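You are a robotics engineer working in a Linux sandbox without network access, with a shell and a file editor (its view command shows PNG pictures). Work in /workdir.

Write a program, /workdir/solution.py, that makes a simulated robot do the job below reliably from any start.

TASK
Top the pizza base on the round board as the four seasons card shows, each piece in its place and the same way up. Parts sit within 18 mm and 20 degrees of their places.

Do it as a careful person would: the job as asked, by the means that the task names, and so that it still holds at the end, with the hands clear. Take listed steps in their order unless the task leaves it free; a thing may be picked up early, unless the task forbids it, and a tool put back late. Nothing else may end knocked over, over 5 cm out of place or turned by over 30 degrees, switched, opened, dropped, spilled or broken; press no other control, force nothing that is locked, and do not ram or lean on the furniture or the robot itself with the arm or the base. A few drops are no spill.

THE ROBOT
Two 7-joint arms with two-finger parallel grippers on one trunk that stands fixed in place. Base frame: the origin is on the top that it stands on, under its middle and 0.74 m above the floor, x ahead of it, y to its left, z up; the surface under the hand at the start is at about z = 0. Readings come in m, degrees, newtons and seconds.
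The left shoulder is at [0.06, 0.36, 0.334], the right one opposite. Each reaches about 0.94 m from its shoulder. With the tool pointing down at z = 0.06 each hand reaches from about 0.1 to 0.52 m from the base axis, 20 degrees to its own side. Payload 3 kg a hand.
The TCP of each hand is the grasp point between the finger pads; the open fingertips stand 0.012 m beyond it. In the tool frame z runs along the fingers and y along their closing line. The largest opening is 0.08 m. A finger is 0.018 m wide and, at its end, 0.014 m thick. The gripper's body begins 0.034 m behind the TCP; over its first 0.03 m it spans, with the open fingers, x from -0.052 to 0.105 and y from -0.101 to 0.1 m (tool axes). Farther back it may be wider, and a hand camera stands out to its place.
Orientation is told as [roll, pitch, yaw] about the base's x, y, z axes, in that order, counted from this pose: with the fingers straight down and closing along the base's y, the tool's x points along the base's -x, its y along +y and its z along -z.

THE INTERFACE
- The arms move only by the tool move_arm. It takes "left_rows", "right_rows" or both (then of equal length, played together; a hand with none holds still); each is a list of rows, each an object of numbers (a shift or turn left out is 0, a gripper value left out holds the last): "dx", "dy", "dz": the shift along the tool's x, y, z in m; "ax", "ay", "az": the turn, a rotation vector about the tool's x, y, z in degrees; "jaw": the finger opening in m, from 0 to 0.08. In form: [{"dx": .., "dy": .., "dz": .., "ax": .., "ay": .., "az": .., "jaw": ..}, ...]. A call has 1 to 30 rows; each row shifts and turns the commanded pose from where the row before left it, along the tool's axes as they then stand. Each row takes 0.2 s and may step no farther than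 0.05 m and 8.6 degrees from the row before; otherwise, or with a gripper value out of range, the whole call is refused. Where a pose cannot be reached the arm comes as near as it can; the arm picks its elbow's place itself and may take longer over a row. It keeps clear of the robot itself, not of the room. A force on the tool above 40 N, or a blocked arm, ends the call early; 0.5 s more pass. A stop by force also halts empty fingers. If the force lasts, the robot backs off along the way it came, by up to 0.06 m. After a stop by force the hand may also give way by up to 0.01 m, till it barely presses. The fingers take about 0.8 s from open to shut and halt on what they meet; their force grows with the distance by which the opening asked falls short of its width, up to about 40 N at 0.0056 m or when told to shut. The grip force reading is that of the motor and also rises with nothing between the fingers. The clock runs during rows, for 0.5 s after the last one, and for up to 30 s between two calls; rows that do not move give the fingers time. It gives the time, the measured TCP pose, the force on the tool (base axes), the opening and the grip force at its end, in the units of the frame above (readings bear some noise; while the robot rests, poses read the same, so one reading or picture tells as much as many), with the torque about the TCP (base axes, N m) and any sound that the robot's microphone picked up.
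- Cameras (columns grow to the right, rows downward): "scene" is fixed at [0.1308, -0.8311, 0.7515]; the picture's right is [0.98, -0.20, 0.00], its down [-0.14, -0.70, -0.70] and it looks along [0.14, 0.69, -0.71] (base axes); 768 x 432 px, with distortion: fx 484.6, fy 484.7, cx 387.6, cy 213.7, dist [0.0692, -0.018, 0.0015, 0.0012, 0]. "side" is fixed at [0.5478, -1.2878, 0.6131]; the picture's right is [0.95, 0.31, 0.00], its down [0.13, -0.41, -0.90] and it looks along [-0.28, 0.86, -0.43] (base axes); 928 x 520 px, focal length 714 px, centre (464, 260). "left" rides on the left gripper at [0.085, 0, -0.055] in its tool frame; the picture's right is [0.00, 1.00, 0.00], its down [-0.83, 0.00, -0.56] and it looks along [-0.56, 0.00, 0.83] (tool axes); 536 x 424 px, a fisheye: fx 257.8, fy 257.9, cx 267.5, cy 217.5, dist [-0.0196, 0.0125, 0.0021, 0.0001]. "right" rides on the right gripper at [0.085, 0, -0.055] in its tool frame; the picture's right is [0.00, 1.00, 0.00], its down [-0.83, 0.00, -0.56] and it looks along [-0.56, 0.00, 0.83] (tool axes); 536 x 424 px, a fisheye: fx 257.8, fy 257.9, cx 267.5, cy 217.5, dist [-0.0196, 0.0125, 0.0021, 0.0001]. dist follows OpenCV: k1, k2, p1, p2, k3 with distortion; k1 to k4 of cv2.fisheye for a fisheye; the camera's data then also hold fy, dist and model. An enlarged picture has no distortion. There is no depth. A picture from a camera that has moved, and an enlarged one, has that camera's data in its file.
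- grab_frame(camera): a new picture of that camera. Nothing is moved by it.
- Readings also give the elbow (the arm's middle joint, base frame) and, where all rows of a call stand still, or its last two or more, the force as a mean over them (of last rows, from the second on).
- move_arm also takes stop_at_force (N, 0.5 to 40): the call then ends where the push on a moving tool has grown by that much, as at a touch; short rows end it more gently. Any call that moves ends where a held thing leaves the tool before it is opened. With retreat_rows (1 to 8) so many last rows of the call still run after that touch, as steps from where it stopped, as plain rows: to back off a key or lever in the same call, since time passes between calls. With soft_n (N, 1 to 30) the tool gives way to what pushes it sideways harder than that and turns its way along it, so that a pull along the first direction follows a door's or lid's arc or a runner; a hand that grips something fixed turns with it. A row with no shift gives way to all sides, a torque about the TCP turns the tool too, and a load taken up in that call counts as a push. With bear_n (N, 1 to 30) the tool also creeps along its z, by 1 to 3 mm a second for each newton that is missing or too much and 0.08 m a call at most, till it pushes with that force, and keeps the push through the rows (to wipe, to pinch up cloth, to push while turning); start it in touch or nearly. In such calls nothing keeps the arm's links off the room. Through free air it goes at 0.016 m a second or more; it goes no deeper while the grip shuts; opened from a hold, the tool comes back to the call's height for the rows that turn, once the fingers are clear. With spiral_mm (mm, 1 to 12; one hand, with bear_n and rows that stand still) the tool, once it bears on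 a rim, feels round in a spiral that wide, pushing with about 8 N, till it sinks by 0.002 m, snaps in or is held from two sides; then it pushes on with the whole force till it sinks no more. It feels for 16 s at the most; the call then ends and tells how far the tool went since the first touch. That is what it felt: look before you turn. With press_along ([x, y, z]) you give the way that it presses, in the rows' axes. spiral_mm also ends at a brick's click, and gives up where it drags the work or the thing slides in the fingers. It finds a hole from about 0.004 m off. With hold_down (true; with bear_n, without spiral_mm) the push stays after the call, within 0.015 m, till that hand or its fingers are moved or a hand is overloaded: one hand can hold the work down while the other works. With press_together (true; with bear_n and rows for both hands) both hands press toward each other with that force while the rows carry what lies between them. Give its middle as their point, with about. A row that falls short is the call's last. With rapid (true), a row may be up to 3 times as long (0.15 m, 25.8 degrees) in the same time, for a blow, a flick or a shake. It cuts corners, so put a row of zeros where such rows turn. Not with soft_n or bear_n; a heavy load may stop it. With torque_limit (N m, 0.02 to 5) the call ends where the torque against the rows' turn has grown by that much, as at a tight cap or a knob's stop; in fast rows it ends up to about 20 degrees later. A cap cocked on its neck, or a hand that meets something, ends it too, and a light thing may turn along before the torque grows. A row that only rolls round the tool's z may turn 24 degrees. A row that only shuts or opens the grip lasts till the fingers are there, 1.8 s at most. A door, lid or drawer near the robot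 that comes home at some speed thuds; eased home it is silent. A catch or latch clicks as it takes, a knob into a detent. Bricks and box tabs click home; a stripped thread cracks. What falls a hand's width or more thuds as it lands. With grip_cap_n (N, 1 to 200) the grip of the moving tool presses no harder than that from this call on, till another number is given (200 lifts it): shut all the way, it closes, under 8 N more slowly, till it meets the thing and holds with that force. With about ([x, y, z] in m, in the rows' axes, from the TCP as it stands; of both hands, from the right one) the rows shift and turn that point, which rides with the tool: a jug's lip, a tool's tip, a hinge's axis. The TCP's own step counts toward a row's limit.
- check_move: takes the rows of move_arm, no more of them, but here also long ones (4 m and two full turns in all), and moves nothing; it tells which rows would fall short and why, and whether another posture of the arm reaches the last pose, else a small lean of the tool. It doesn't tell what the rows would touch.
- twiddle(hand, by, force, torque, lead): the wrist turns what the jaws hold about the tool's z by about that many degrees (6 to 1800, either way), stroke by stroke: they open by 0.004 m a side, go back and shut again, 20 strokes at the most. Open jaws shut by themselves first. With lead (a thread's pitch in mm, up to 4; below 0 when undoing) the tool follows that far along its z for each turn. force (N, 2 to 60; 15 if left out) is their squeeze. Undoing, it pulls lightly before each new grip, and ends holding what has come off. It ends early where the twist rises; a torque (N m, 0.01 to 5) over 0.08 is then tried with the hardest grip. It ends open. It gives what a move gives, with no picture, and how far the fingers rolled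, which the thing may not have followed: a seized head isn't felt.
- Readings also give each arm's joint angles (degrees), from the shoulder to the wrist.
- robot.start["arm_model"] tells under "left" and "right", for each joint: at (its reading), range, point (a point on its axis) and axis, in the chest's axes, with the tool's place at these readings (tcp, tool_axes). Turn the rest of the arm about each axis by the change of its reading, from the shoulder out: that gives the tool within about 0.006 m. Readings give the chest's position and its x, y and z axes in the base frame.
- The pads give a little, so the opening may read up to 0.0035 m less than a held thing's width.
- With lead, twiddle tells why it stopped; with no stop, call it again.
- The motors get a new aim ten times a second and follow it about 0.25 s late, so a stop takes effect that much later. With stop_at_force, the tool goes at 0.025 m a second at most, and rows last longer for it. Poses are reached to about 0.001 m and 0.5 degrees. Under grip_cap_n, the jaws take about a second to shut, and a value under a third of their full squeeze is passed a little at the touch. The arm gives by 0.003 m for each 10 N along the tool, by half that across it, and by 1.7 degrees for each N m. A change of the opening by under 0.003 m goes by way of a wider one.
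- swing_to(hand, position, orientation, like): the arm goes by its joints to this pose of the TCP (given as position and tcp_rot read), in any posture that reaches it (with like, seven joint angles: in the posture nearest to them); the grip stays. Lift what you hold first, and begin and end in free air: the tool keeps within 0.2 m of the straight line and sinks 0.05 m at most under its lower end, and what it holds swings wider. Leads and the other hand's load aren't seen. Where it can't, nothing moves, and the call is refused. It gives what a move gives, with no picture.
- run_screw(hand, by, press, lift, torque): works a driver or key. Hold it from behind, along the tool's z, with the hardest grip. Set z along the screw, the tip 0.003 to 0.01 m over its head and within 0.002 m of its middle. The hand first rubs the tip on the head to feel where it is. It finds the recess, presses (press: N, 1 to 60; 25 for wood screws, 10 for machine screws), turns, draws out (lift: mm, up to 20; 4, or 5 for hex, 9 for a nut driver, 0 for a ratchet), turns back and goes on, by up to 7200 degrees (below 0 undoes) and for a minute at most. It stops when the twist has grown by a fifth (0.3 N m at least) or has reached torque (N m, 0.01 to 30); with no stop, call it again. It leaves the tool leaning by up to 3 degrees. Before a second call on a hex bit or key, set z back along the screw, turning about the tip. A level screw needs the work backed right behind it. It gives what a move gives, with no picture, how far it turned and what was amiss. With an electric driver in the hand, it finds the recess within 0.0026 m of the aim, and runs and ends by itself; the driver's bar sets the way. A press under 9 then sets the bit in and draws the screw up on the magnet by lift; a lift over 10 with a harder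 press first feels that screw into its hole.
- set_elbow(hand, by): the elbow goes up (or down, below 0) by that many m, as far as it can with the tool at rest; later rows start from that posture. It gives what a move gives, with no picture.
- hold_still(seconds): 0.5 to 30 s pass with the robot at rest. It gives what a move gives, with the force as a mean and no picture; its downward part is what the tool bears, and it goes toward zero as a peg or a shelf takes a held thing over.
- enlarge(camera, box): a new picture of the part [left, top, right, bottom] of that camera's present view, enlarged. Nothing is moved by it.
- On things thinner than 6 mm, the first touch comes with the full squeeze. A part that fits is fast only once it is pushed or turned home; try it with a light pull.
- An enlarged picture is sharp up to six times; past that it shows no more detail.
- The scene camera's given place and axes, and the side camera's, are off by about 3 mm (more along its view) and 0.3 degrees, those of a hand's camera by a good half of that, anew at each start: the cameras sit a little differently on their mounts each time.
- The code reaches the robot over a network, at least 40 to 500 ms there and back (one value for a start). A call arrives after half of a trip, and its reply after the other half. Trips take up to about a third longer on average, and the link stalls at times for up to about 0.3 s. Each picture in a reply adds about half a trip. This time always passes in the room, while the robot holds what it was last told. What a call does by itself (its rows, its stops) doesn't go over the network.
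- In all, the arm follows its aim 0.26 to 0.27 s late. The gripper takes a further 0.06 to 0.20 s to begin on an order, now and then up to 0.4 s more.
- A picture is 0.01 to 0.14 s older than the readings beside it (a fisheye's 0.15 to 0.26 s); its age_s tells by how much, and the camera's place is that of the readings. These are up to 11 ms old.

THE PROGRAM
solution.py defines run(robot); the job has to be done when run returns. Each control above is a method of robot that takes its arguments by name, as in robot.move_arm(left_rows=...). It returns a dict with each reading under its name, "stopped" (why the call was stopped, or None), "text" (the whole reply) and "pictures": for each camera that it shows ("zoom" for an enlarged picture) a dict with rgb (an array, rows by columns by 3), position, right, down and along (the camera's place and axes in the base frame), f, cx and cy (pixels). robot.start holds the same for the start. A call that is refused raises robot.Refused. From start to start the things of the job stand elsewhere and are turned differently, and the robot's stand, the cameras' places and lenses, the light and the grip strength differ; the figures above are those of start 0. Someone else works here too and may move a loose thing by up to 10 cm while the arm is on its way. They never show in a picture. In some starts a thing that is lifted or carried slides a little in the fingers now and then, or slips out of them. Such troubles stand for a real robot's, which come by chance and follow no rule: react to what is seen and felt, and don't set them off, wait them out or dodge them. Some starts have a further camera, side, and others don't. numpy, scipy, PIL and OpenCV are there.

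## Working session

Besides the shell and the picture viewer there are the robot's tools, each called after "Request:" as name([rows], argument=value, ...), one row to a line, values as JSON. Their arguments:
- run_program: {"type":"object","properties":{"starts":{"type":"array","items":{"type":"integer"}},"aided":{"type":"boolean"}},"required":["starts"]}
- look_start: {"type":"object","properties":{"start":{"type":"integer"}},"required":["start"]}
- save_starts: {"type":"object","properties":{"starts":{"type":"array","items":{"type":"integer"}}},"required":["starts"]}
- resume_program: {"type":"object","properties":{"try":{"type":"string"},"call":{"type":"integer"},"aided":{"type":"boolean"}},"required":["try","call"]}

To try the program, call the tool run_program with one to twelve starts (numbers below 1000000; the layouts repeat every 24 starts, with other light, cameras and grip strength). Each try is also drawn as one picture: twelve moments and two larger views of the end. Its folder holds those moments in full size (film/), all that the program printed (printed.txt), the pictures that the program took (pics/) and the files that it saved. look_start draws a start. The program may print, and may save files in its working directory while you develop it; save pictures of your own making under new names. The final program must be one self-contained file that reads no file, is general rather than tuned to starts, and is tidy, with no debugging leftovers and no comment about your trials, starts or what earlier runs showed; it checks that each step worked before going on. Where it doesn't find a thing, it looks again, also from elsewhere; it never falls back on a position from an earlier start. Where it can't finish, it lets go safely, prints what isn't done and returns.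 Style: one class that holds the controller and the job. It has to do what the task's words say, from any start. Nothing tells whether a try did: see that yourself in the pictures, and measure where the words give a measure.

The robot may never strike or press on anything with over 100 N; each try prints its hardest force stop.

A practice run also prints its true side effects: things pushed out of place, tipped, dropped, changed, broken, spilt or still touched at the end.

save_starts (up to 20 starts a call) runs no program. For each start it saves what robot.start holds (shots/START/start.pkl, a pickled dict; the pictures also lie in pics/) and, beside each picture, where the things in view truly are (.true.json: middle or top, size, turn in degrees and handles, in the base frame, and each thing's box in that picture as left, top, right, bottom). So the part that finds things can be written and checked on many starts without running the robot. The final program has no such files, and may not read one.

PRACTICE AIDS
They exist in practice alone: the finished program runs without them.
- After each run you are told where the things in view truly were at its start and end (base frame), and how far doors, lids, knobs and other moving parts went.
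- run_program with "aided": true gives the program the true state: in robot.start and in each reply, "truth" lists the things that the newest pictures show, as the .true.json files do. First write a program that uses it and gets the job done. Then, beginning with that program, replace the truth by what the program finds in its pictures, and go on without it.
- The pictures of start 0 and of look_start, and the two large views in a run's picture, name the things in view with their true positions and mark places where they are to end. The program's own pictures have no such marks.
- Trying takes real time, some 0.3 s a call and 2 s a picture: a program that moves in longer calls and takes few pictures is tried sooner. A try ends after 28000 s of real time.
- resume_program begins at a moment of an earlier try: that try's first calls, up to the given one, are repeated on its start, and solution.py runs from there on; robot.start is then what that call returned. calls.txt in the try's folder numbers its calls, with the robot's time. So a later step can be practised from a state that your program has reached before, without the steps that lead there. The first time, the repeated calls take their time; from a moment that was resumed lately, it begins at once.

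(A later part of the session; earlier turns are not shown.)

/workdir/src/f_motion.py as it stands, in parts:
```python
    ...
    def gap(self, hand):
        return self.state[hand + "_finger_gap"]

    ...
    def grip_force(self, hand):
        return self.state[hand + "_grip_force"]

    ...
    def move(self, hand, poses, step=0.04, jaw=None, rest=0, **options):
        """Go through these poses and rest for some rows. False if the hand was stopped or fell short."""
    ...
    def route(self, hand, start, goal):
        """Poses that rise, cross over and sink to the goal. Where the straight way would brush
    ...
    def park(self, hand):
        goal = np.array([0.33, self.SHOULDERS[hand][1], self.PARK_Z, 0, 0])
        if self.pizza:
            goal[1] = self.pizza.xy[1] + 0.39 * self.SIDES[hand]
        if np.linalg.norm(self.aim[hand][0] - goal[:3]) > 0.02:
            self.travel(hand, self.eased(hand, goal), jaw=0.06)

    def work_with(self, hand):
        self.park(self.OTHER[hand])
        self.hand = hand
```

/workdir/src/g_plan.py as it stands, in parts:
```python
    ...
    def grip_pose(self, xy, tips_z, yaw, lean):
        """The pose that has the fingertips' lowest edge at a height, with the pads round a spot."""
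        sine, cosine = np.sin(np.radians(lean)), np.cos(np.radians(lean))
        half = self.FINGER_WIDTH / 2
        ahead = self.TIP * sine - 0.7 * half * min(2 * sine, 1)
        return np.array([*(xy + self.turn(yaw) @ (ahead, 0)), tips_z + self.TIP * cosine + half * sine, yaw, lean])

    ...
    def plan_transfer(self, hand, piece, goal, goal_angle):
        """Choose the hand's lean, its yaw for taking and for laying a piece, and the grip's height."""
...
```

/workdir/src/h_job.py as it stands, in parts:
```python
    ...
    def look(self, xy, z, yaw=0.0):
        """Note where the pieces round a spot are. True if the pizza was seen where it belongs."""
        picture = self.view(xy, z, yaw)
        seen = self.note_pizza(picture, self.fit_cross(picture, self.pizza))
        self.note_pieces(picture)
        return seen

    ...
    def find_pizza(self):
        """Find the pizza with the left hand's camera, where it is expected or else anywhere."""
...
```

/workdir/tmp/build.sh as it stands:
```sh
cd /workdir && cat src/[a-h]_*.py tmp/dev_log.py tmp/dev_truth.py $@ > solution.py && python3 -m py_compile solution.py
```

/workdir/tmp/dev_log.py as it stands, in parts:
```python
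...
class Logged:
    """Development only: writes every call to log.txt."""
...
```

Request:
run_program(starts=[112,71,41,102,1012,123], aided=true)

```text
start 112: the program ran to its end; ended at 419 s after 212 calls; force stops 0; side effects: seasons mozzarella0 broken; picture: runs/033_start112/film.png
truly, at the start (base frame, m): mozzarella slice middle [0.24, -0.456, 0.015], turned -96.0 degrees; sausage slice middle [0.306, -0.463, 0.014], turned -59.0 degrees; sausage slice middle [0.372, -0.47, 0.014], turned -22.0 degrees; sausage slice middle [0.437, -0.477, 0.014], turned 15.0 degrees; mozzarella slice middle [0.254, 0.114, 0.015], turned -34.0 degrees; black olive middle [0.32, 0.11, 0.017], turned 3.0 degrees; black olive middle [0.386, 0.106, 0.017], turned 40.0 degrees; black olive middle [0.452, 0.102, 0.017], turned 77.0 degrees; mozzarella slice middle [0.247, 0.05, 0.015], turned 26.0 degrees; mushroom cap middle [0.313, 0.046, 0.016], turned 63.0 degrees; mushroom cap middle [0.379, 0.042, 0.016], turned 100.0 degrees; mushroom cap middle [0.445, 0.038, 0.016], turned 137.0 degrees; mozzarella slice middle [0.25, -0.393, 0.015], turned 84.0 degrees; tomato half middle [0.316, -0.4, 0.016], turned 121.0 degrees; tomato half middle [0.381, -0.406, 0.016], turned 158.0 degrees; tomato half middle [0.447, -0.413, 0.016], turned -165.0 degrees
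truly, at the end (base frame, m): mozzarella slice middle [0.241, -0.456, 0.015], turned -98.0 degrees; sausage slice middle [0.306, -0.463, 0.014], turned -59.0 degrees; sausage slice middle [0.372, -0.47, 0.014], turned -22.0 degrees; sausage slice middle [0.437, -0.477, 0.014], turned 15.0 degrees; mozzarella slice middle [0.255, 0.114, 0.015], turned -32.0 degrees; black olive middle [0.32, 0.11, 0.017], turned 3.0 degrees; black olive middle [0.386, 0.106, 0.017], turned 40.0 degrees; black olive middle [0.452, 0.102, 0.017], turned 77.0 degrees; mozzarella slice middle [0.247, 0.049, 0.015], turned 31.0 degrees; mushroom cap middle [0.313, 0.046, 0.016], turned 63.0 degrees; mushroom cap middle [0.379, 0.042, 0.016], turned 100.0 degrees; mushroom cap middle [0.445, 0.038, 0.016], turned 137.0 degrees; mozzarella slice middle [0.25, -0.393, 0.015], turned 82.0 degrees; tomato half middle [0.316, -0.4, 0.016], turned 121.0 degrees; tomato half middle [0.381, -0.406, 0.016], turned 158.0 degrees; tomato half middle [0.447, -0.413, 0.016], turned -165.0 degrees

start 71: the program ran to its end; ended at 237 s after 122 calls; force stops 0; side effects: seasons mozzarella2 broken; seasons mozzarella3 broken; picture: runs/033_start71/film.png
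truly, at the start (base frame, m): mozzarella slice middle [0.262, -0.47, 0.015], turned -87.0 degrees; sausage slice middle [0.328, -0.467, 0.014], turned -50.0 degrees; sausage slice middle [0.394, -0.463, 0.014], turned -13.0 degrees; sausage slice middle [0.46, -0.46, 0.014], turned 24.0 degrees; mozzarella slice middle [0.192, 0.087, 0.015], turned -24.0 degrees; black olive middle [0.258, 0.094, 0.017], turned 13.0 degrees; black olive middle [0.324, 0.101, 0.017], turned 50.0 degrees; black olive middle [0.389, 0.107, 0.017], turned 87.0 degrees; mozzarella slice middle [0.196, 0.023, 0.015], turned 36.0 degrees; mushroom cap middle [0.262, 0.03, 0.016], turned 73.0 degrees; mushroom cap middle [0.327, 0.037, 0.016], turned 110.0 degrees; mushroom cap middle [0.393, 0.043, 0.016], turned 147.0 degrees; mozzarella slice middle [0.262, -0.406, 0.015], turned 93.0 degrees; tomato half middle [0.328, -0.403, 0.016], turned 130.0 degrees; tomato half middle [0.393, -0.399, 0.016], turned 167.0 degrees; tomato half middle [0.459, -0.396, 0.016], turned -156.0 degrees
truly, at the end (base frame, m): mozzarella slice middle [0.263, -0.469, 0.015], turned -85.0 degrees; sausage slice middle [0.328, -0.467, 0.014], turned -50.0 degrees; sausage slice middle [0.394, -0.463, 0.014], turned -13.0 degrees; sausage slice middle [0.46, -0.46, 0.014], turned 24.0 degrees; mozzarella slice middle [0.192, 0.087, 0.015], turned -20.0 degrees; black olive middle [0.258, 0.094, 0.017], turned 13.0 degrees; black olive middle [0.324, 0.101, 0.017], turned 50.0 degrees; black olive middle [0.389, 0.107, 0.017], turned 87.0 degrees; mozzarella slice middle [0.196, 0.022, 0.015], turned 38.0 degrees; mushroom cap middle [0.262, 0.03, 0.016], turned 73.0 degrees; mushroom cap middle [0.327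, 0.037, 0.016], turned 110.0 degrees; mushroom cap middle [0.393, 0.043, 0.016], turned 147.0 degrees; mozzarella slice middle [0.262, -0.406, 0.015], turned 94.0 degrees; tomato half middle [0.328, -0.403, 0.016], turned 130.0 degrees; tomato half middle [0.393, -0.399, 0.016], turned 167.0 degrees; tomato half middle [0.459, -0.396, 0.016], turned -156.0 degrees

start 41: the program ran to its end; ended at 336 s after 152 calls; force stops 0; side effects: seasons mozzarella0 broken; picture: runs/033_start41/film.png
truly, at the start (base frame, m): mozzarella slice middle [0.242, -0.465, 0.015], turned -88.0 degrees; sausage slice middle [0.308, -0.463, 0.014], turned -51.0 degrees; sausage slice middle [0.374, -0.461, 0.014], turned -14.0 degrees; sausage slice middle [0.44, -0.459, 0.014], turned 23.0 degrees; mozzarella slice middle [0.19, 0.116, 0.015], turned -33.0 degrees; black olive middle [0.256, 0.112, 0.017], turned 4.0 degrees; black olive middle [0.322, 0.109, 0.017], turned 41.0 degrees; black olive middle [0.388, 0.105, 0.017], turned 78.0 degrees; mozzarella slice middle [0.183, 0.052, 0.015], turned 27.0 degrees; mushroom cap middle [0.249, 0.049, 0.016], turned 64.0 degrees; mushroom cap middle [0.315, 0.045, 0.016], turned 101.0 degrees; mushroom cap middle [0.381, 0.041, 0.016], turned 138.0 degrees; mozzarella slice middle [0.243, -0.401, 0.015], turned 92.0 degrees; tomato half middle [0.309, -0.399, 0.016], turned 129.0 degrees; tomato half middle [0.375, -0.397, 0.016], turned 166.0 degrees; tomato half middle [0.441, -0.395, 0.016], turned -157.0 degrees
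truly, at the end (base frame, m): mozzarella slice middle [0.243, -0.465, 0.015], turned -87.0 degrees; sausage slice middle [0.308, -0.463, 0.014], turned -51.0 degrees; sausage slice middle [0.374, -0.461, 0.014], turned -14.0 degrees; sausage slice middle [0.44, -0.459, 0.014], turned 23.0 degrees; mozzarella slice middle [0.19, 0.115, 0.015], turned -33.0 degrees; black olive middle [0.256, 0.112, 0.017], turned 4.0 degrees; black olive middle [0.322, 0.109, 0.017], turned 41.0 degrees; black olive middle [0.388, 0.105, 0.017], turned 78.0 degrees; mozzarella slice middle [0.183, 0.052, 0.015], turned 24.0 degrees; mushroom cap middle [0.249, 0.049, 0.016], turned 64.0 degrees; mushroom cap middle [0.315, 0.045, 0.016], turned 101.0 degrees; mushroom cap middle [0.381, 0.041, 0.016], turned 138.0 degrees; mozzarella slice middle [0.244, -0.402, 0.015], turned 91.0 degrees; tomato half middle [0.309, -0.399, 0.016], turned 129.0 degrees; tomato half middle [0.375, -0.397, 0.016], turned 166.0 degrees; tomato half middle [0.441, -0.395, 0.016], turned -157.0 degrees

start 102: the program ran to its end; ended at 517 s after 239 calls; force stops 0; side effects: none; picture: runs/033_start102/film.png
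truly, at the start (base frame, m): mozzarella slice middle [0.261, -0.46, 0.015], turned -94.0 degrees; sausage slice middle [0.327, -0.465, 0.014], turned -57.0 degrees; sausage slice middle [0.393, -0.47, 0.014], turned -20.0 degrees; sausage slice middle [0.459, -0.475, 0.014], turned 17.0 degrees; mozzarella slice middle [0.277, 0.107, 0.015], turned -31.0 degrees; black olive middle [0.343, 0.105, 0.017], turned 6.0 degrees; black olive middle [0.409, 0.104, 0.017], turned 43.0 degrees; black olive middle [0.475, 0.102, 0.017], turned 80.0 degrees; mozzarella slice middle [0.272, 0.043, 0.015], turned 29.0 degrees; mushroom cap middle [0.338, 0.042, 0.016], turned 66.0 degrees; mushroom cap middle [0.404, 0.04, 0.016], turned 103.0 degrees; mushroom cap middle [0.47, 0.038, 0.016], turned 140.0 degrees; mozzarella slice middle [0.269, -0.396, 0.015], turned 86.0 degrees; tomato half middle [0.335, -0.401, 0.016], turned 123.0 degrees; tomato half middle [0.401, -0.406, 0.016], turned 160.0 degrees; tomato half middle [0.466, -0.411, 0.016], turned -163.0 degrees
truly, at the end (base frame, m): mozzarella slice middle [0.262, -0.46, 0.015], turned -95.0 degrees; sausage slice middle [0.327, -0.465, 0.014], turned -57.0 degrees; sausage slice middle [0.393, -0.47, 0.014], turned -20.0 degrees; sausage slice middle [0.459, -0.475, 0.014], turned 17.0 degrees; mozzarella slice middle [0.278, 0.107, 0.015], turned -31.0 degrees; black olive middle [0.343, 0.105, 0.017], turned 6.0 degrees; black olive middle [0.409, 0.104, 0.017], turned 43.0 degrees; black olive middle [0.475, 0.102, 0.017], turned 80.0 degrees; mozzarella slice middle [0.272, 0.043, 0.015], turned 31.0 degrees; mushroom cap middle [0.338, 0.042, 0.016], turned 66.0 degrees; mushroom cap middle [0.404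, 0.04, 0.016], turned 103.0 degrees; mushroom cap middle [0.47, 0.038, 0.016], turned 140.0 degrees; mozzarella slice middle [0.27, -0.396, 0.015], turned 88.0 degrees; tomato half middle [0.335, -0.401, 0.016], turned 123.0 degrees; tomato half middle [0.401, -0.406, 0.016], turned 160.0 degrees; tomato half middle [0.466, -0.411, 0.016], turned -163.0 degrees

start 1012: the program ran to its end; ended at 405 s after 188 calls; force stops 0; side effects: none; picture: runs/033_start1012/film.png
truly, at the start (base frame, m): mozzarella slice middle [0.23, -0.485, 0.015], turned -90.0 degrees; sausage slice middle [0.296, -0.484, 0.014], turned -53.0 degrees; sausage slice middle [0.362, -0.484, 0.014], turned -16.0 degrees; sausage slice middle [0.428, -0.484, 0.014], turned 21.0 degrees; mozzarella slice middle [0.248, 0.099, 0.015], turned -27.0 degrees; black olive middle [0.314, 0.103, 0.017], turned 10.0 degrees; black olive middle [0.38, 0.106, 0.017], turned 47.0 degrees; black olive middle [0.446, 0.109, 0.017], turned 84.0 degrees; mozzarella slice middle [0.248, 0.035, 0.015], turned 33.0 degrees; mushroom cap middle [0.314, 0.039, 0.016], turned 70.0 degrees; mushroom cap middle [0.38, 0.042, 0.016], turned 107.0 degrees; mushroom cap middle [0.446, 0.045, 0.016], turned 144.0 degrees; mozzarella slice middle [0.233, -0.421, 0.015], turned 90.0 degrees; tomato half middle [0.299, -0.42, 0.016], turned 127.0 degrees; tomato half middle [0.365, -0.42, 0.016], turned 164.0 degrees; tomato half middle [0.431, -0.42, 0.016], turned -159.0 degrees
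truly, at the end (base frame, m): mozzarella slice middle [0.231, -0.486, 0.015], turned -86.0 degrees; sausage slice middle [0.296, -0.484, 0.014], turned -53.0 degrees; sausage slice middle [0.362, -0.484, 0.014], turned -16.0 degrees; sausage slice middle [0.428, -0.484, 0.014], turned 21.0 degrees; mozzarella slice middle [0.248, 0.098, 0.015], turned -30.0 degrees; black olive middle [0.314, 0.103, 0.017], turned 10.0 degrees; black olive middle [0.38, 0.106, 0.017], turned 47.0 degrees; black olive middle [0.446, 0.109, 0.017], turned 84.0 degrees; mozzarella slice middle [0.248, 0.034, 0.015], turned 32.0 degrees; mushroom cap middle [0.314, 0.039, 0.016], turned 70.0 degrees; mushroom cap middle [0.38, 0.042, 0.016], turned 107.0 degrees; mushroom cap middle [0.446, 0.045, 0.016], turned 144.0 degrees; mozzarella slice middle [0.234, -0.421, 0.015], turned 92.0 degrees; tomato half middle [0.299, -0.42, 0.016], turned 127.0 degrees; tomato half middle [0.365, -0.42, 0.016], turned 164.0 degrees; tomato half middle [0.431, -0.42, 0.016], turned -159.0 degrees

start 123: the program ran to its end; ended at 493 s after 239 calls; force stops 0; side effects: none; picture: runs/033_start123/film.png
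truly, at the start (base frame, m): mozzarella slice middle [0.24, -0.484, 0.015], turned -82.0 degrees; sausage slice middle [0.306, -0.475, 0.014], turned -45.0 degrees; sausage slice middle [0.371, -0.466, 0.014], turned -8.0 degrees; sausage slice middle [0.437, -0.457, 0.014], turned 29.0 degrees; mozzarella slice middle [0.277, 0.115, 0.015], turned -35.0 degrees; black olive middle [0.343, 0.109, 0.017], turned 2.0 degrees; black olive middle [0.409, 0.104, 0.017], turned 39.0 degrees; black olive middle [0.474, 0.098, 0.017], turned 76.0 degrees; mozzarella slice middle [0.269, 0.052, 0.015], turned 25.0 degrees; mushroom cap middle [0.334, 0.046, 0.016], turned 62.0 degrees; mushroom cap middle [0.4, 0.04, 0.016], turned 99.0 degrees; mushroom cap middle [0.466, 0.035, 0.016], turned 136.0 degrees; mozzarella slice middle [0.235, -0.42, 0.015], turned 98.0 degrees; tomato half middle [0.3, -0.411, 0.016], turned 135.0 degrees; tomato half middle [0.365, -0.402, 0.016], turned 172.0 degrees; tomato half middle [0.431, -0.393, 0.016], turned -151.0 degrees
truly, at the end (base frame, m): mozzarella slice middle [0.241, -0.484, 0.015], turned -80.0 degrees; sausage slice middle [0.306, -0.475, 0.014], turned -45.0 degrees; sausage slice middle [0.371, -0.466, 0.014], turned -8.0 degrees; sausage slice middle [0.437, -0.457, 0.014], turned 29.0 degrees; mozzarella slice middle [0.277, 0.115, 0.015], turned -36.0 degrees; black olive middle [0.343, 0.109, 0.017], turned 2.0 degrees; black olive middle [0.409, 0.104, 0.017], turned 39.0 degrees; black olive middle [0.474, 0.098, 0.017], turned 76.0 degrees; mozzarella slice middle [0.268, 0.053, 0.015], turned 26.0 degrees; mushroom cap middle [0.334, 0.046, 0.016], turned 62.0 degrees; mushroom cap middle [0.4, 0.04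, 0.016], turned 99.0 degrees; mushroom cap middle [0.466, 0.035, 0.016], turned 136.0 degrees; mozzarella slice middle [0.235, -0.42, 0.015], turned 97.0 degrees; tomato half middle [0.3, -0.411, 0.016], turned 135.0 degrees; tomato half middle [0.365, -0.402, 0.016], turned 172.0 degrees; tomato half middle [0.431, -0.393, 0.016], turned -151.0 degrees
```

```bash
cd /workdir; python3 - <<'E'
import glob,collections
by=collections.defaultdict(list)
for f in sorted(glob.glob('runs/033*/closures.txt')):
    print(f); line=''
    for l in open(f):
        h,lean,m,i,a,fa,b,fb=l.split()
        if i=='0': print(line); line='  %s %s: '%(h,lean)
        line+='%s%s/%s>%s/%s '%(m,a,fa,b,fb) if min(float(a),float(b))<31 else '%s%s '%(m,b)
        by[m].append(float(b))
    print(line)
import numpy as np
for m,v in sorted(by.items()):
    v=np.array(v); print(m,len(v),np.histogram(v,[0,29,30,31,32,33,34,35,36,40])[0])
E
```

```text
runs/033_start1012/closures.txt

  left 24: A35.5 B35.8 C35.4 A36.1 B35.0 C32.1 A32.9 B35.8 C35.3 A35.7 B35.9 C33.9 A33.6 B31.8 C35.0/6.7>29.7/14.0 
  left 0: B31.0 C29.9/8.0>31.5/3.9 A34.5 B35.1 C31.5 A34.6 B31.4/2.7>29.6/2.6 
  right 36: C35.3 A34.4/7.2>30.6/3.9 B35.5 C35.0 A31.7 B32.7 C34.8 A32.5 B35.7 C35.2 A35.4 B35.7 C33.9 A35.7 B35.3 C34.9 A35.0 B31.9 
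  right 30: A33.6 B35.9 C35.3 A36.3 B34.2 C34.5 A35.3 B33.9 C31.4 A35.1 B31.6 C34.1 A31.4 B35.8 C35.8/0.5>29.2/9.2 
runs/033_start102/closures.txt

  left 24: A35.4 B35.0 C33.2 A33.1 B32.5 C34.5 A31.9 B31.9 C33.1 A32.2 B35.3 C33.1 A32.1 B35.2 C32.4 A31.6 B34.9 C32.7 
  left 0: B32.0 C33.2 A32.0 B35.1 C35.6 A32.1 B35.2 C34.4 A32.1 B35.2 C34.7 A33.7 B31.8 C35.5 A34.9 B35.1 C31.8 A35.6 
  right 24: C36.2 A36.4 B33.1 C31.8 A32.6 B35.7 C33.2 A35.4 B32.3 C35.9 A33.0 B35.8 C35.0 A32.5 B33.3 C32.5 A32.9/8.0>30.1/1.5 B33.0 
  right 24: A32.9 B36.8 C36.4 A33.1 B31.6 C34.9 A32.3 B30.7/8.7>32.9/3.4 C32.9 A35.8 B36.4 C32.7 A32.1 B35.5 C32.1 A35.8 B32.3 C35.7 
runs/033_start112/closures.txt

  left 24: A31.6 B31.5 C31.1/4.1>30.8/3.1 A35.2 B35.6 C32.6 A33.9 B34.9 C36.1 A33.3 B35.8 C34.1 A33.3 B35.7 C34.2 A34.2 B33.4 C33.8 
  left 0: B32.7 C34.5 A36.0 B34.9 C33.4 A31.5/16.7>30.9/4.8 B34.0 C34.1 A34.7 B29.3/0.4>30.2/3.7 C34.3 A32.0 B33.5 C34.6/0.4>30.1/3.9 A32.1 B30.2/13.9>29.4/4.2 
  right 30: C36.0 A36.2 B35.3 C31.0 A32.1 B35.6 C35.0 A36.3 B35.3 C35.0 A36.5/0.2>30.2/16.5 B35.5 C33.3 A34.5 B30.0/15.8>30.6/3.8 C33.2 A32.8 B34.6 
  right 30: A34.3 B36.4 C33.1 A35.3 B32.2 C36.1 A33.9 B35.1 C33.9 A35.0 B31.8/10.5>27.1/0.8 
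runs/033_start123/closures.txt

  left 24: A31.5 B34.1 C33.4 A35.1 B35.7 C36.1 A35.6 B34.6 C34.4 A32.2 B32.2 C32.3 A36.0 B34.6 C33.7 A34.8 B35.3 C35.3 
  left 0: B36.3 C34.9 A35.2 B35.0 C33.6 A32.6 B36.0 C32.7 A33.0 B33.3 C35.5 A33.2 B31.8 C35.6 A36.3 B33.0 C35.7 A36.0 
  right 30: C35.2 A33.0 B33.5 C32.9 A35.3 B35.2 C34.5 A33.5 B33.7 C34.2 A32.8 B35.4 C34.4 A33.4 B33.4 C34.1 A32.9 B33.9 
  right 30: A34.0 B33.4 C33.4 A35.8 B33.0 C34.9 A35.5 B33.1 C32.9 A32.8 B33.8 C32.8 A35.8 B33.5 C33.9 A35.1 B34.2 C35.2 
runs/033_start41/closures.txt

  left 24: A34.6 B32.6 C35.4/0.5>29.0/2.1 
  left 0: B32.1 C35.3 A32.6/6.0>30.7/3.6 B31.6 C34.3/9.9>30.9/3.6 A32.1 B31.8 C31.7 A32.0 B32.0 C31.7/11.3>30.9/3.3 A30.7/5.4>31.1/3.1 B30.5/9.0>30.9/3.7 C35.1/0.4>29.6/3.5 
  right 30: C35.4 A34.1 B35.2 C33.7 A35.9/0.7>30.3/3.6 B30.1/10.4>30.5/4.0 C34.7 A34.3 B34.7 C33.8 A32.5 B33.4 C32.1/1.1>30.6/4.1 A34.3 B29.7/5.1>30.7/3.3 C34.8/0.4>30.4/4.2 A31.2 B33.7 
  right 30: A36.0 B36.1 C33.4/0.2>30.0/3.0 A33.9 B31.8 C31.8 A32.1/4.4>30.1/3.5 B29.7/9.1>28.1/3.1 
runs/033_start71/closures.txt

  left 24: A35.3 B29.2/2.8>28.5/4.7 
  left 0: B34.2 C32.2 A34.2 B31.6 C33.8 A34.0 B32.6 C35.4/0.3>27.8/11.3 
  right 30: C36.0 A32.7 B30.4/0.8>31.1/4.2 C35.2 A35.6/0.6>27.6/10.4 
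  right 24: A36.1 B31.8 C35.1 A34.9 B33.1 C31.8/10.2>30.9/3.9 A32.9 B32.3 C31.6 A34.5 B35.0 C35.2 A33.0 B32.0 C34.1 A32.9 B31.6 C31.7 
A 112 [ 1  0  7  8 27 17 17 24 11]
B 115 [ 3  2  5 16 15 20 12 36  6]
C 111 [ 1  4  8 10 14 21 22 24  7]
```

```bash
cd /workdir; cat > tmp/probe_mozz2.py <<'E'

class Probe(Dev):
    USE_TRUTH = True
    def run(self):
        self.find_pizza(); self.look(self.pizza.xy, 0.2)
        for hand in self.SIDES: self.trays[hand] = Record(xy=self.pizza.xy + (0, 0.26 * self.SIDES[hand]), angle=0)
        pieces = sorted((p for p in self.pieces if p.kind == 'mozzarella'), key=lambda p: -p.xy[1])
        f = open('closures.txt', 'w')
        for n, piece in enumerate(pieces):
            hand = 'left' if piece.xy[1] > self.pizza.xy[1] else 'right'
            self.work_with(hand)
            piece.floor = self.TRAY_Z
            plan = self.plan_transfer(hand, piece, piece.xy, 0)
            pose = lambda z: self.grip_pose(plan.origin, z, plan.take_yaw, plan.lean)
            self.move(hand, self.route(hand, self.pose(hand), pose(0.03)), jaw=0.051, grip_cap_n=200)
            self.move(hand, [pose(plan.take_z + 0.0005)], step=0.003, stop_at_force=3)
            def rd(): return '%.1f:%.1f/%.1f' % (self.state['t'] - t0, self.gap(hand) * 1000, self.state[hand + '_grip_force'])
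            sign = 1
            for i in range(16):
                self.move(hand, [], jaw=0.042)
                cap = (1, 2, 3, 1)[(i + n) % 4]
                t0 = self.state['t']; out = []
                extra = i // 4 % 3
                for k in range(5):
                    sign = -sign
                    rows = [{'dx': 0.0005 * sign}]
                    if k == 0: rows[0]['jaw'] = 0.0; rows += [{'dz': 0.0}] * extra
                    self.state = self.robot.move_arm(**{hand + '_rows': rows}, grip_cap_n=cap if k == 0 else 1)
                    out.append(rd())
                f.write('%s %d cap%d x%d %s\n' % (hand, i, cap, extra, ' '.join(out))); f.flush()
                if self.gap(hand) < 0.0298: break
            self.move(hand, [], jaw=0.044); self.move(hand, [pose(0.035)])
        self.park(self.hand)

def run(robot):
    Probe(Logged(robot)).run()
E
sh tmp/build.sh tmp/probe_mozz2.py
```

```text
(no output)
```

Request:
run_program(starts=[71,41], aided=true)

```text
start 71: the program ran to its end; ended at 350 s after 299 calls; force stops 0; side effects: seasons mozzarella3 broken; picture: runs/034_start71/film.png
truly, at the start (base frame, m): mozzarella slice middle [0.262, -0.47, 0.015], turned -87.0 degrees; sausage slice middle [0.328, -0.467, 0.014], turned -50.0 degrees; sausage slice middle [0.394, -0.463, 0.014], turned -13.0 degrees; sausage slice middle [0.46, -0.46, 0.014], turned 24.0 degrees; mozzarella slice middle [0.192, 0.087, 0.015], turned -24.0 degrees; black olive middle [0.258, 0.094, 0.017], turned 13.0 degrees; black olive middle [0.324, 0.101, 0.017], turned 50.0 degrees; black olive middle [0.389, 0.107, 0.017], turned 87.0 degrees; mozzarella slice middle [0.196, 0.023, 0.015], turned 36.0 degrees; mushroom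 cap middle [0.262, 0.03, 0.016], turned 73.0 degrees; mushroom cap middle [0.327, 0.037, 0.016], turned 110.0 degrees; mushroom cap middle [0.393, 0.043, 0.016], turned 147.0 degrees; mozzarella slice middle [0.262, -0.406, 0.015], turned 93.0 degrees; tomato half middle [0.328, -0.403, 0.016], turned 130.0 degrees; tomato half middle [0.393, -0.399, 0.016], turned 167.0 degrees; tomato half middle [0.459, -0.396, 0.016], turned -156.0 degrees
truly, at the end (base frame, m): mozzarella slice middle [0.26, -0.471, 0.015], turned -82.0 degrees; sausage slice middle [0.328, -0.467, 0.014], turned -50.0 degrees; sausage slice middle [0.394, -0.463, 0.014], turned -13.0 degrees; sausage slice middle [0.46, -0.46, 0.014], turned 24.0 degrees; mozzarella slice middle [0.191, 0.087, 0.015], turned -20.0 degrees; black olive middle [0.258, 0.094, 0.017], turned 13.0 degrees; black olive middle [0.324, 0.101, 0.017], turned 50.0 degrees; black olive middle [0.389, 0.107, 0.017], turned 87.0 degrees; mozzarella slice middle [0.197, 0.021, 0.015], turned 37.0 degrees; mushroom cap middle [0.262, 0.03, 0.016], turned 73.0 degrees; mushroom cap middle [0.327, 0.037, 0.016], turned 110.0 degrees; mushroom cap middle [0.393, 0.043, 0.016], turned 147.0 degrees; mozzarella slice middle [0.262, -0.406, 0.015], turned 95.0 degrees; tomato half middle [0.328, -0.403, 0.016], turned 130.0 degrees; tomato half middle [0.394, -0.399, 0.016], turned 167.0 degrees; tomato half middle [0.459, -0.396, 0.016], turned -156.0 degrees

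start 41: the program ran to its end; ended at 564 s after 401 calls; force stops 0; side effects: seasons mozzarella0 broken; picture: runs/034_start41/film.png
truly, at the start (base frame, m): mozzarella slice middle [0.242, -0.465, 0.015], turned -88.0 degrees; sausage slice middle [0.308, -0.463, 0.014], turned -51.0 degrees; sausage slice middle [0.374, -0.461, 0.014], turned -14.0 degrees; sausage slice middle [0.44, -0.459, 0.014], turned 23.0 degrees; mozzarella slice middle [0.19, 0.116, 0.015], turned -33.0 degrees; black olive middle [0.256, 0.112, 0.017], turned 4.0 degrees; black olive middle [0.322, 0.109, 0.017], turned 41.0 degrees; black olive middle [0.388, 0.105, 0.017], turned 78.0 degrees; mozzarella slice middle [0.183, 0.052, 0.015], turned 27.0 degrees; mushroom cap middle [0.249, 0.049, 0.016], turned 64.0 degrees; mushroom cap middle [0.315, 0.045, 0.016], turned 101.0 degrees; mushroom cap middle [0.381, 0.041, 0.016], turned 138.0 degrees; mozzarella slice middle [0.243, -0.401, 0.015], turned 92.0 degrees; tomato half middle [0.309, -0.399, 0.016], turned 129.0 degrees; tomato half middle [0.375, -0.397, 0.016], turned 166.0 degrees; tomato half middle [0.441, -0.395, 0.016], turned -157.0 degrees
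truly, at the end (base frame, m): mozzarella slice middle [0.244, -0.465, 0.015], turned -84.0 degrees; sausage slice middle [0.308, -0.463, 0.014], turned -51.0 degrees; sausage slice middle [0.374, -0.461, 0.014], turned -14.0 degrees; sausage slice middle [0.44, -0.459, 0.014], turned 23.0 degrees; mozzarella slice middle [0.192, 0.114, 0.015], turned -28.0 degrees; black olive middle [0.256, 0.112, 0.017], turned 4.0 degrees; black olive middle [0.322, 0.109, 0.017], turned 41.0 degrees; black olive middle [0.388, 0.105, 0.017], turned 78.0 degrees; mozzarella slice middle [0.186, 0.051, 0.015], turned 23.0 degrees; mushroom cap middle [0.278, 0.058, 0.016], turned 68.0 degrees; mushroom cap middle [0.315, 0.045, 0.016], turned 101.0 degrees; mushroom cap middle [0.381, 0.041, 0.016], turned 138.0 degrees; mozzarella slice middle [0.246, -0.402, 0.015], turned 94.0 degrees; tomato half middle [0.309, -0.399, 0.016], turned 129.0 degrees; tomato half middle [0.375, -0.397, 0.016], turned 166.0 degrees; tomato half middle [0.441, -0.395, 0.016], turned -157.0 degrees
```

```bash
cd /workdir; for f in runs/034*/closures.txt; do echo $f; sort -s -k3,4 $f; done
```

```text
runs/034_start41/closures.txt
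left 0 cap1 x0 2.2:33.1/3.3 3.2:32.9/2.4 4.3:32.9/2.4 5.3:32.9/2.2 6.4:32.9/2.0
left 3 cap1 x0 2.1:32.5/7.5 3.7:30.1/3.6 4.8:30.4/3.7 5.9:30.4/3.2 6.9:30.4/3.4
left 12 cap1 x0 1.8:34.1/1.0 2.9:34.0/1.1 4.0:34.2/1.1 5.1:34.2/1.0 6.1:34.2/1.2
left 15 cap1 x0 1.8:33.6/1.0 2.9:33.7/0.9 4.0:33.7/1.5 5.0:33.4/0.8 6.1:34.0/0.8
left 2 cap1 x0 1.6:35.5/1.2 2.7:35.5/0.8 3.8:35.5/0.4 4.9:35.5/1.0 6.0:35.6/1.3
left 3 cap1 x0 1.7:36.1/1.3 2.8:35.8/1.5 3.8:35.8/0.8 4.9:35.8/1.4 6.0:35.8/0.7
left 14 cap1 x0 2.2:32.6/8.8 4.0:31.4/2.7 5.1:31.7/3.3 6.1:31.8/3.4 7.8:31.9/4.1
left 15 cap1 x0 2.4:33.2/3.0 3.4:32.8/2.7 4.5:32.8/2.0 5.6:32.8/2.6 6.6:32.8/2.3
right 1 cap1 x0 1.5:35.2/0.9 2.6:35.1/1.1 3.6:35.1/0.6 4.7:35.1/0.6 5.8:35.1/1.0
right 2 cap1 x0 2.3:33.0/9.7 3.9:30.0/7.4 5.5:30.0/2.5 7.1:29.3/2.4 8.2:31.2/3.3
right 13 cap1 x0 2.1:32.1/1.7 3.2:32.1/1.7 4.3:32.1/1.9 5.3:32.1/1.7 6.3:32.1/1.3
right 14 cap1 x0 2.2:32.2/1.8 3.3:32.1/1.6 4.4:32.1/1.4 5.4:32.1/2.0 6.5:32.1/1.2
right 0 cap1 x0 1.7:35.4/1.2 2.8:35.2/1.4 3.8:35.2/0.7 4.9:35.2/1.5 6.0:35.2/1.0
right 1 cap1 x0 1.9:35.0/1.6 3.0:35.0/1.7 4.0:35.0/1.6 5.1:35.0/1.6 6.2:35.0/1.4
right 12 cap1 x0 2.4:30.8/0.4 4.0:30.1/2.6 5.1:30.6/3.4 6.2:30.6/3.2 7.2:30.6/3.3
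right 13 cap1 x0 2.7:32.8/1.9 3.7:32.8/1.5 4.9:32.8/1.6 5.9:32.8/1.7 7.0:32.8/1.4
left 4 cap1 x1 2.7:30.2/3.5 3.8:30.2/3.0 4.8:30.2/3.4 5.9:30.2/3.5 7.0:30.2/3.3
left 7 cap1 x1 1.9:33.0/1.6 3.0:32.9/0.6 4.1:32.9/1.2 5.1:33.0/1.8 6.2:33.0/1.3
left 6 cap1 x1 1.9:36.6/0.4 3.5:32.2/10.2 5.4:31.8/3.5 6.9:31.8/3.7 8.0:31.8/3.3
left 7 cap1 x1 2.6:34.2/1.7 3.6:34.2/1.8 4.7:34.2/1.6 5.8:34.2/1.4 6.8:34.2/1.7
right 5 cap1 x1 2.2:31.0/9.5 4.0:31.1/4.0 5.2:31.0/3.0 6.9:31.4/3.5 8.0:31.4/3.3
right 6 cap1 x1 1.9:33.9/1.2 3.0:33.9/1.1 4.0:33.9/1.2 5.1:33.9/0.7 6.2:33.9/1.0
right 4 cap1 x1 2.0:33.8/0.4 3.2:33.8/1.0 4.2:33.8/1.0 5.3:33.8/0.4 6.3:33.8/1.3
right 5 cap1 x1 1.9:32.0/1.9 2.9:32.2/1.5 3.9:32.2/2.0 5.0:32.2/2.1 6.1:32.2/2.0
left 8 cap1 x2 2.2:33.8/1.2 3.3:33.8/1.1 4.5:33.8/0.7 5.5:33.8/1.7 6.6:33.8/0.9
left 11 cap1 x2 2.0:35.1/0.8 3.1:35.1/0.5 4.2:35.1/0.5 5.2:35.1/0.7 6.3:35.1/0.6
left 10 cap1 x2 1.9:34.9/1.2 2.9:34.9/0.9 4.0:34.9/0.9 5.0:34.9/0.9 6.2:34.9/1.5
left 11 cap1 x2 2.7:31.4/9.7 4.4:31.1/3.5 5.4:31.9/3.6 6.5:31.9/3.7 7.6:31.9/4.2
right 9 cap1 x2 2.3:33.9/1.1 3.4:33.9/0.9 4.4:33.9/1.4 5.5:33.9/1.7 6.6:33.9/0.8
right 10 cap1 x2 2.3:34.8/0.3 3.4:34.8/0.4 4.4:34.8/0.4 5.5:34.8/0.1 6.6:34.8/0.4
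right 8 cap1 x2 1.9:32.0/2.1 3.0:32.0/2.0 4.0:32.0/2.2 5.1:32.0/2.2 6.1:32.0/1.8
right 9 cap1 x2 2.1:33.2/1.3 3.2:33.2/0.9 4.2:33.2/1.2 5.3:33.2/1.5 6.3:33.2/1.1
left 1 cap2 x0 1.5:33.1/6.5 2.5:32.3/3.3 3.6:32.3/2.8 4.6:32.3/2.9 5.7:32.3/3.0
left 13 cap2 x0 1.7:33.7/6.4 3.3:28.3/9.4 4.4:29.5/3.8 5.4:30.1/3.9 7.0:30.2/3.3
left 0 cap2 x0 2.1:32.1/0.2 3.1:32.4/3.4 4.2:32.4/2.9 5.3:32.4/3.3 6.4:32.4/3.4
left 12 cap2 x0 2.2:34.4/1.5 3.3:34.4/1.4 4.4:34.4/1.7 5.5:34.4/1.3 6.5:34.4/2.0
right 3 cap2 x0 2.6:33.6/1.6 3.7:33.6/1.6 4.8:33.6/1.5 5.9:33.6/2.0 7.0:33.6/1.3
right 15 cap2 x0 2.1:33.3/0.6 3.7:29.5/4.4 4.8:29.9/3.0 6.4:30.2/3.0 7.5:30.2/3.2
right 2 cap2 x0 2.3:32.4/9.4 3.9:32.0/3.6 6.1:30.3/3.9 7.2:30.4/2.8 8.3:30.5/2.8
right 14 cap2 x0 1.8:33.1/0.9 3.8:29.1/11.6 5.4:28.2/10.5 7.0:26.8/7.9 8.7:27.8/3.3
left 5 cap2 x1 2.5:30.0/5.6 3.7:30.0/3.7 4.9:30.3/3.5 6.0:30.3/3.9 7.0:30.3/3.2
left 4 cap2 x1 2.4:33.3/6.8 4.3:31.9/3.9 5.3:32.3/3.3 6.4:32.4/3.8 7.5:32.4/3.2
right 7 cap2 x1 1.8:33.6/1.3 2.9:33.6/0.6 4.1:33.6/1.4 5.2:33.6/1.2 6.2:33.6/1.2
right 6 cap2 x1 2.0:32.1/2.2 3.1:32.1/2.1 4.2:32.1/2.5 5.4:32.1/2.2 6.4:32.1/2.2
left 9 cap2 x2 2.1:32.5/1.8 3.2:32.7/1.5 4.3:32.5/1.4 5.3:32.5/1.6 6.4:32.5/1.5
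left 8 cap2 x2 2.6:32.6/3.8 4.4:31.6/1.6 5.4:32.0/3.4 6.5:32.0/3.6 7.6:32.0/3.6
right 11 cap2 x2 2.4:32.4/2.9 3.5:32.4/2.2 4.6:32.4/2.1 5.6:32.4/1.9 6.8:32.4/2.2
right 10 cap2 x2 2.2:32.8/1.4 3.5:32.8/1.3 4.6:32.8/1.3 5.7:32.8/1.3 6.8:32.8/0.8
left 2 cap3 x0 2.3:33.3/0.8 4.0:29.8/12.4 5.6:29.7/3.4 6.7:30.5/3.4 7.7:30.6/3.5
left 14 cap3 x0 2.3:31.7/6.6 4.0:29.1/4.6 5.1:29.6/3.4 6.1:29.8/3.2 7.2:29.8/3.3
left 1 cap3 x0 2.6:33.5/2.9 3.6:33.5/2.2 4.7:33.5/2.8 5.7:33.5/2.5 6.8:33.5/2.4
left 13 cap3 x0 2.4:33.4/1.3 3.5:33.5/1.8 4.6:33.5/1.7 5.7:33.5/1.9 6.7:33.5/1.9
right 0 cap3 x0 2.4:32.4/8.4 4.2:31.2/3.5 5.3:31.7/3.4 6.3:31.8/3.5 7.4:31.8/3.1
right 12 cap3 x0 2.4:31.9/14.0 4.3:29.0/10.5 5.9:29.9/4.3 7.0:30.4/3.2 8.1:30.5/3.5
right 3 cap3 x0 2.7:30.2/13.5 4.5:30.5/3.5 6.1:28.7/7.7 7.7:30.1/3.4 8.7:30.3/3.5
left 6 cap3 x1 2.8:28.5/1.3 3.9:29.4/3.6 4.9:29.8/3.0 6.0:30.2/3.5 7.1:30.2/4.0
left 5 cap3 x1 3.4:32.4/2.9 4.4:32.4/3.4 5.5:32.4/2.1 6.6:32.4/2.4 7.7:32.4/3.5
right 4 cap3 x1 2.7:33.8/1.2 3.8:33.8/1.5 4.8:33.7/1.6 5.9:33.8/1.8 7.0:33.8/1.0
right 7 cap3 x1 1.9:31.4/2.7 3.0:31.0/3.0 4.0:31.0/2.6 5.0:31.0/3.0 6.1:31.0/3.1
left 10 cap3 x2 2.7:30.9/2.9 3.7:30.9/2.6 4.8:30.9/2.8 5.8:30.9/3.3 6.9:30.9/2.6
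left 9 cap3 x2 3.0:34.0/1.8 4.0:34.0/1.9 5.1:34.0/1.4 6.2:34.0/1.8 7.2:34.0/2.0
right 8 cap3 x2 2.6:30.1/6.8 4.2:30.8/3.4 5.4:31.2/3.4 6.4:31.5/3.1 7.6:31.5/3.6
right 11 cap3 x2 2.6:30.6/0.2 4.3:30.6/3.7 5.4:30.7/3.1 6.4:30.7/3.0 7.5:30.7/3.8
runs/034_start71/closures.txt
left 0 cap1 x0 1.8:33.7/1.0 2.7:33.8/1.9 3.6:33.8/1.4 4.5:33.8/0.7 5.4:33.8/1.6
left 3 cap1 x0 1.5:33.1/1.1 2.4:33.1/1.1 3.3:33.5/0.9 4.2:33.5/1.6 5.1:33.5/1.2
left 12 cap1 x0 1.5:35.1/0.1 2.4:35.3/1.6 3.3:35.2/1.0 4.1:35.2/1.6 5.0:35.1/0.7
left 15 cap1 x0 1.3:35.1/0.9 2.2:35.1/1.5 3.1:35.0/1.1 4.5:33.9/1.2 5.4:33.8/0.9
left 2 cap1 x0 1.5:33.7/0.9 2.4:33.2/0.9 3.3:33.2/0.5 4.2:33.2/1.0 5.1:33.2/0.8
left 3 cap1 x0 1.5:33.2/1.3 2.4:32.7/1.5 3.3:32.7/1.3 4.2:32.7/1.7 5.1:32.7/1.6
right 1 cap1 x0 1.5:35.6/1.0 2.4:35.4/1.1 3.4:35.6/1.2 4.3:35.6/0.8 5.2:35.6/0.6
right 2 cap1 x0 1.3:36.0/0.5 2.2:36.0/1.1 3.1:36.0/0.9 4.0:36.0/1.0 4.9:36.0/0.9
right 0 cap1 x0 1.5:35.4/1.4 2.4:35.4/1.4 3.3:35.4/1.3 4.2:35.4/0.9 5.1:35.4/0.7
right 1 cap1 x0 1.7:34.6/1.5 2.6:34.3/1.7 3.5:34.5/2.3 4.4:34.4/2.3 5.3:34.7/2.0
right 12 cap1 x0 1.5:33.8/1.5 2.4:33.8/1.4 3.3:33.8/1.2 4.2:33.8/1.3 5.1:33.8/1.1
right 13 cap1 x0 1.7:34.0/0.7 2.6:34.0/1.2 3.5:34.0/1.0 4.4:34.0/0.8 5.3:34.0/1.1
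left 4 cap1 x1 1.9:36.0/1.0 3.3:31.3/2.7 4.2:31.3/2.1 5.1:31.3/2.3 6.0:31.3/2.6
left 7 cap1 x1 1.9:32.1/2.0 2.8:32.1/1.5 3.7:32.1/2.2 4.6:32.1/2.3 5.5:32.1/2.5
right 5 cap1 x1 1.7:31.8/3.1 2.7:31.3/2.1 3.6:31.3/2.0 4.5:31.3/2.0 5.4:31.3/2.2
right 6 cap1 x1 1.9:33.4/0.9 2.8:33.4/0.5 3.7:33.4/0.8 4.6:33.4/0.6 5.5:33.4/0.8
right 4 cap1 x1 1.7:34.5/1.1 2.7:34.5/0.4 3.6:34.5/1.2 4.5:34.5/0.5 5.4:34.5/0.5
right 5 cap1 x1 2.0:35.2/0.5 3.0:35.2/1.0 3.8:35.2/0.0 4.8:35.2/0.8 5.6:35.2/0.4
left 8 cap1 x2 2.1:33.3/0.5 3.0:33.3/0.7 3.9:33.3/1.2 4.8:33.3/1.0 5.7:33.3/1.1
left 11 cap1 x2 1.7:34.7/0.8 2.6:34.7/0.9 3.5:34.7/1.1 4.5:34.7/1.0 5.3:34.7/1.4
right 8 cap1 x2 2.0:33.9/0.7 2.8:33.9/1.9 3.7:33.9/1.1 4.6:33.9/1.5 5.5:33.9/0.6
right 9 cap1 x2 1.7:34.9/0.9 2.6:34.9/0.4 3.6:34.9/1.0 4.4:34.9/1.0 5.4:34.9/1.4
left 1 cap2 x0 1.3:32.6/6.3 2.2:31.8/2.9 3.1:31.8/2.9 4.0:31.9/2.8 4.9:31.9/2.9
left 13 cap2 x0 1.4:33.1/2.2 2.2:32.8/1.8 3.2:32.8/2.1 4.1:32.8/1.3 5.0:32.8/2.1
left 0 cap2 x0 2.4:32.6/3.9 3.8:30.2/12.9 5.2:30.5/4.0 6.6:30.5/3.9 7.5:30.5/3.5
right 3 cap2 x0 1.3:35.3/1.1 2.8:30.7/1.5 4.3:30.1/4.0 5.2:30.1/4.1 6.1:30.1/4.2
right 2 cap2 x0 1.9:33.1/7.9 3.4:30.2/10.3 4.3:30.9/4.8 5.2:31.3/3.8 6.1:31.6/3.4
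right 14 cap2 x0 1.5:33.5/1.9 2.4:33.5/1.0 3.3:33.5/1.3 4.2:33.5/1.4 5.1:33.5/1.0
left 5 cap2 x1 1.7:31.6/3.2 2.6:31.6/2.4 3.5:31.6/3.0 4.3:31.6/2.8 5.2:31.6/3.0
left 4 cap2 x1 1.9:33.1/0.5 3.3:28.8/9.1 4.8:28.1/3.9 5.8:28.9/4.3 6.6:29.2/3.9
right 7 cap2 x1 2.4:30.3/5.7 3.8:29.6/3.9 4.7:29.7/3.8 6.1:30.3/4.0 7.0:30.3/3.9
right 6 cap2 x1 1.8:32.1/3.0 2.6:32.1/2.9 3.6:32.1/2.0 4.5:32.1/2.8 5.4:32.1/2.2
left 9 cap2 x2 1.9:33.1/1.7 2.8:33.1/0.7 3.8:33.1/1.1 4.7:33.1/1.5 5.6:33.1/1.6
right 10 cap2 x2 2.1:33.5/0.9 3.0:33.5/1.3 3.9:33.5/1.1 4.8:33.5/1.3 5.7:33.5/1.2
left 2 cap3 x0 2.3:31.1/4.7 3.2:30.9/3.6 4.1:30.9/3.9 5.0:30.9/3.4 5.9:30.9/3.7
left 14 cap3 x0 1.3:32.8/1.9 2.2:32.7/1.4 3.1:32.7/1.8 4.0:32.7/2.1 4.9:32.7/1.8
left 1 cap3 x0 2.4:30.3/2.6 3.8:29.9/3.9 4.7:29.9/4.5 5.6:29.9/4.2 6.5:29.9/4.4
right 0 cap3 x0 1.3:33.6/9.1 2.2:32.4/3.3 3.1:32.4/3.5 4.0:32.4/2.9 4.9:32.4/2.7
right 3 cap3 x0 1.8:32.2/7.0 3.2:29.8/3.6 4.7:30.4/4.0 5.6:30.2/3.8 6.5:30.5/3.9
right 15 cap3 x0 2.0:31.6/8.3 3.4:28.5/0.5 4.9:30.0/4.3 5.7:30.3/4.4 6.6:30.4/4.2
left 6 cap3 x1 1.9:32.6/1.9 2.9:32.6/2.4 3.8:32.6/1.8 4.6:32.6/1.7 5.5:32.6/1.9
right 4 cap3 x1 1.7:30.8/3.2 2.6:30.5/2.9 3.5:30.5/3.3 4.4:30.5/2.7 5.3:30.5/2.8
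right 7 cap3 x1 2.4:31.2/3.2 3.3:31.3/3.2 4.2:31.3/3.5 5.1:31.3/2.8 6.1:31.3/2.8
left 10 cap3 x2 2.1:30.3/4.1 3.5:30.5/3.5 4.9:30.6/3.5 5.8:30.6/4.0 6.7:30.6/3.5
right 8 cap3 x2 2.5:30.7/8.2 3.9:28.4/10.9 5.4:28.7/4.3 6.3:29.4/3.9 7.7:29.5/3.5
right 11 cap3 x2 2.1:31.3/3.1 3.0:31.3/2.7 3.9:31.3/2.9 4.8:31.3/3.1 5.7:31.3/3.1
```

```bash
cd /workdir; cat > tmp/probe_mozz2.py <<'E'

import time
class Probe(Dev):
    USE_TRUTH = True
    def run(self):
        self.find_pizza(); self.look(self.pizza.xy, 0.2)
        for hand in self.SIDES: self.trays[hand] = Record(xy=self.pizza.xy + (0, 0.26 * self.SIDES[hand]), angle=0)
        pieces = sorted((p for p in self.pieces if p.kind == 'mozzarella'), key=lambda p: -p.xy[1])
        f = open('closures.txt', 'w')
        for n, piece in enumerate(pieces):
            hand = 'left' if piece.xy[1] > self.pizza.xy[1] else 'right'
            self.work_with(hand)
            piece.floor = self.TRAY_Z
            plan = self.plan_transfer(hand, piece, piece.xy, 0)
            pose = lambda z: self.grip_pose(plan.origin, z, plan.take_yaw, plan.lean)
            self.move(hand, self.route(hand, self.pose(hand), pose(0.03)), jaw=0.051, grip_cap_n=200)
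            self.move(hand, [pose(plan.take_z + 0.0005)], step=0.003, stop_at_force=3)
            def rd():
                dt = self.state['t'] - self.t0; self.t0 = self.state['t']
                return '%.1f:%.1f/%.1f' % (dt, self.gap(hand) * 1000, self.state[hand + '_grip_force'])
            count = 0
            for i in range(24):
                self.move(hand, [], jaw=0.051); self.t0 = self.state['t']
                self.move(hand, [], jaw=0.0, grip_cap_n=1)
                out = [rd()]; mode = '-'
                if self.grip_force(hand) > 1.5 or self.gap(hand) < 0.0345:
                    count += 1
                    mode = 'NSB'[(count + n) % 3]
                    if mode != 'N': time.sleep(1.0); self.t0 += 1
                    opt = {'grip_cap_n': 2.5} if mode == 'B' and (self.grip_force(hand) > 2.5 or self.gap(hand) < 0.0315) else {}
                    for k in range(3):
                        self.state = self.robot.move_arm(**{hand + '_rows': [{'dz': -0.0005}, {'dz': 0.0}, {'dz': 0.0}, {'dz': 0.0005}]}, **opt)
                        opt = {}
                        out.append(rd())
                f.write('%s %d %s %s\n' % (hand, i, mode, ' '.join(out))); f.flush()
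                if self.gap(hand) < 0.0285: break
            self.move(hand, [], jaw=0.044); self.move(hand, [pose(0.035)])
        self.park(self.hand)

def run(robot):
    Probe(Logged(robot)).run()
E
sh tmp/build.sh tmp/probe_mozz2.py
```

```text
(no output)
```

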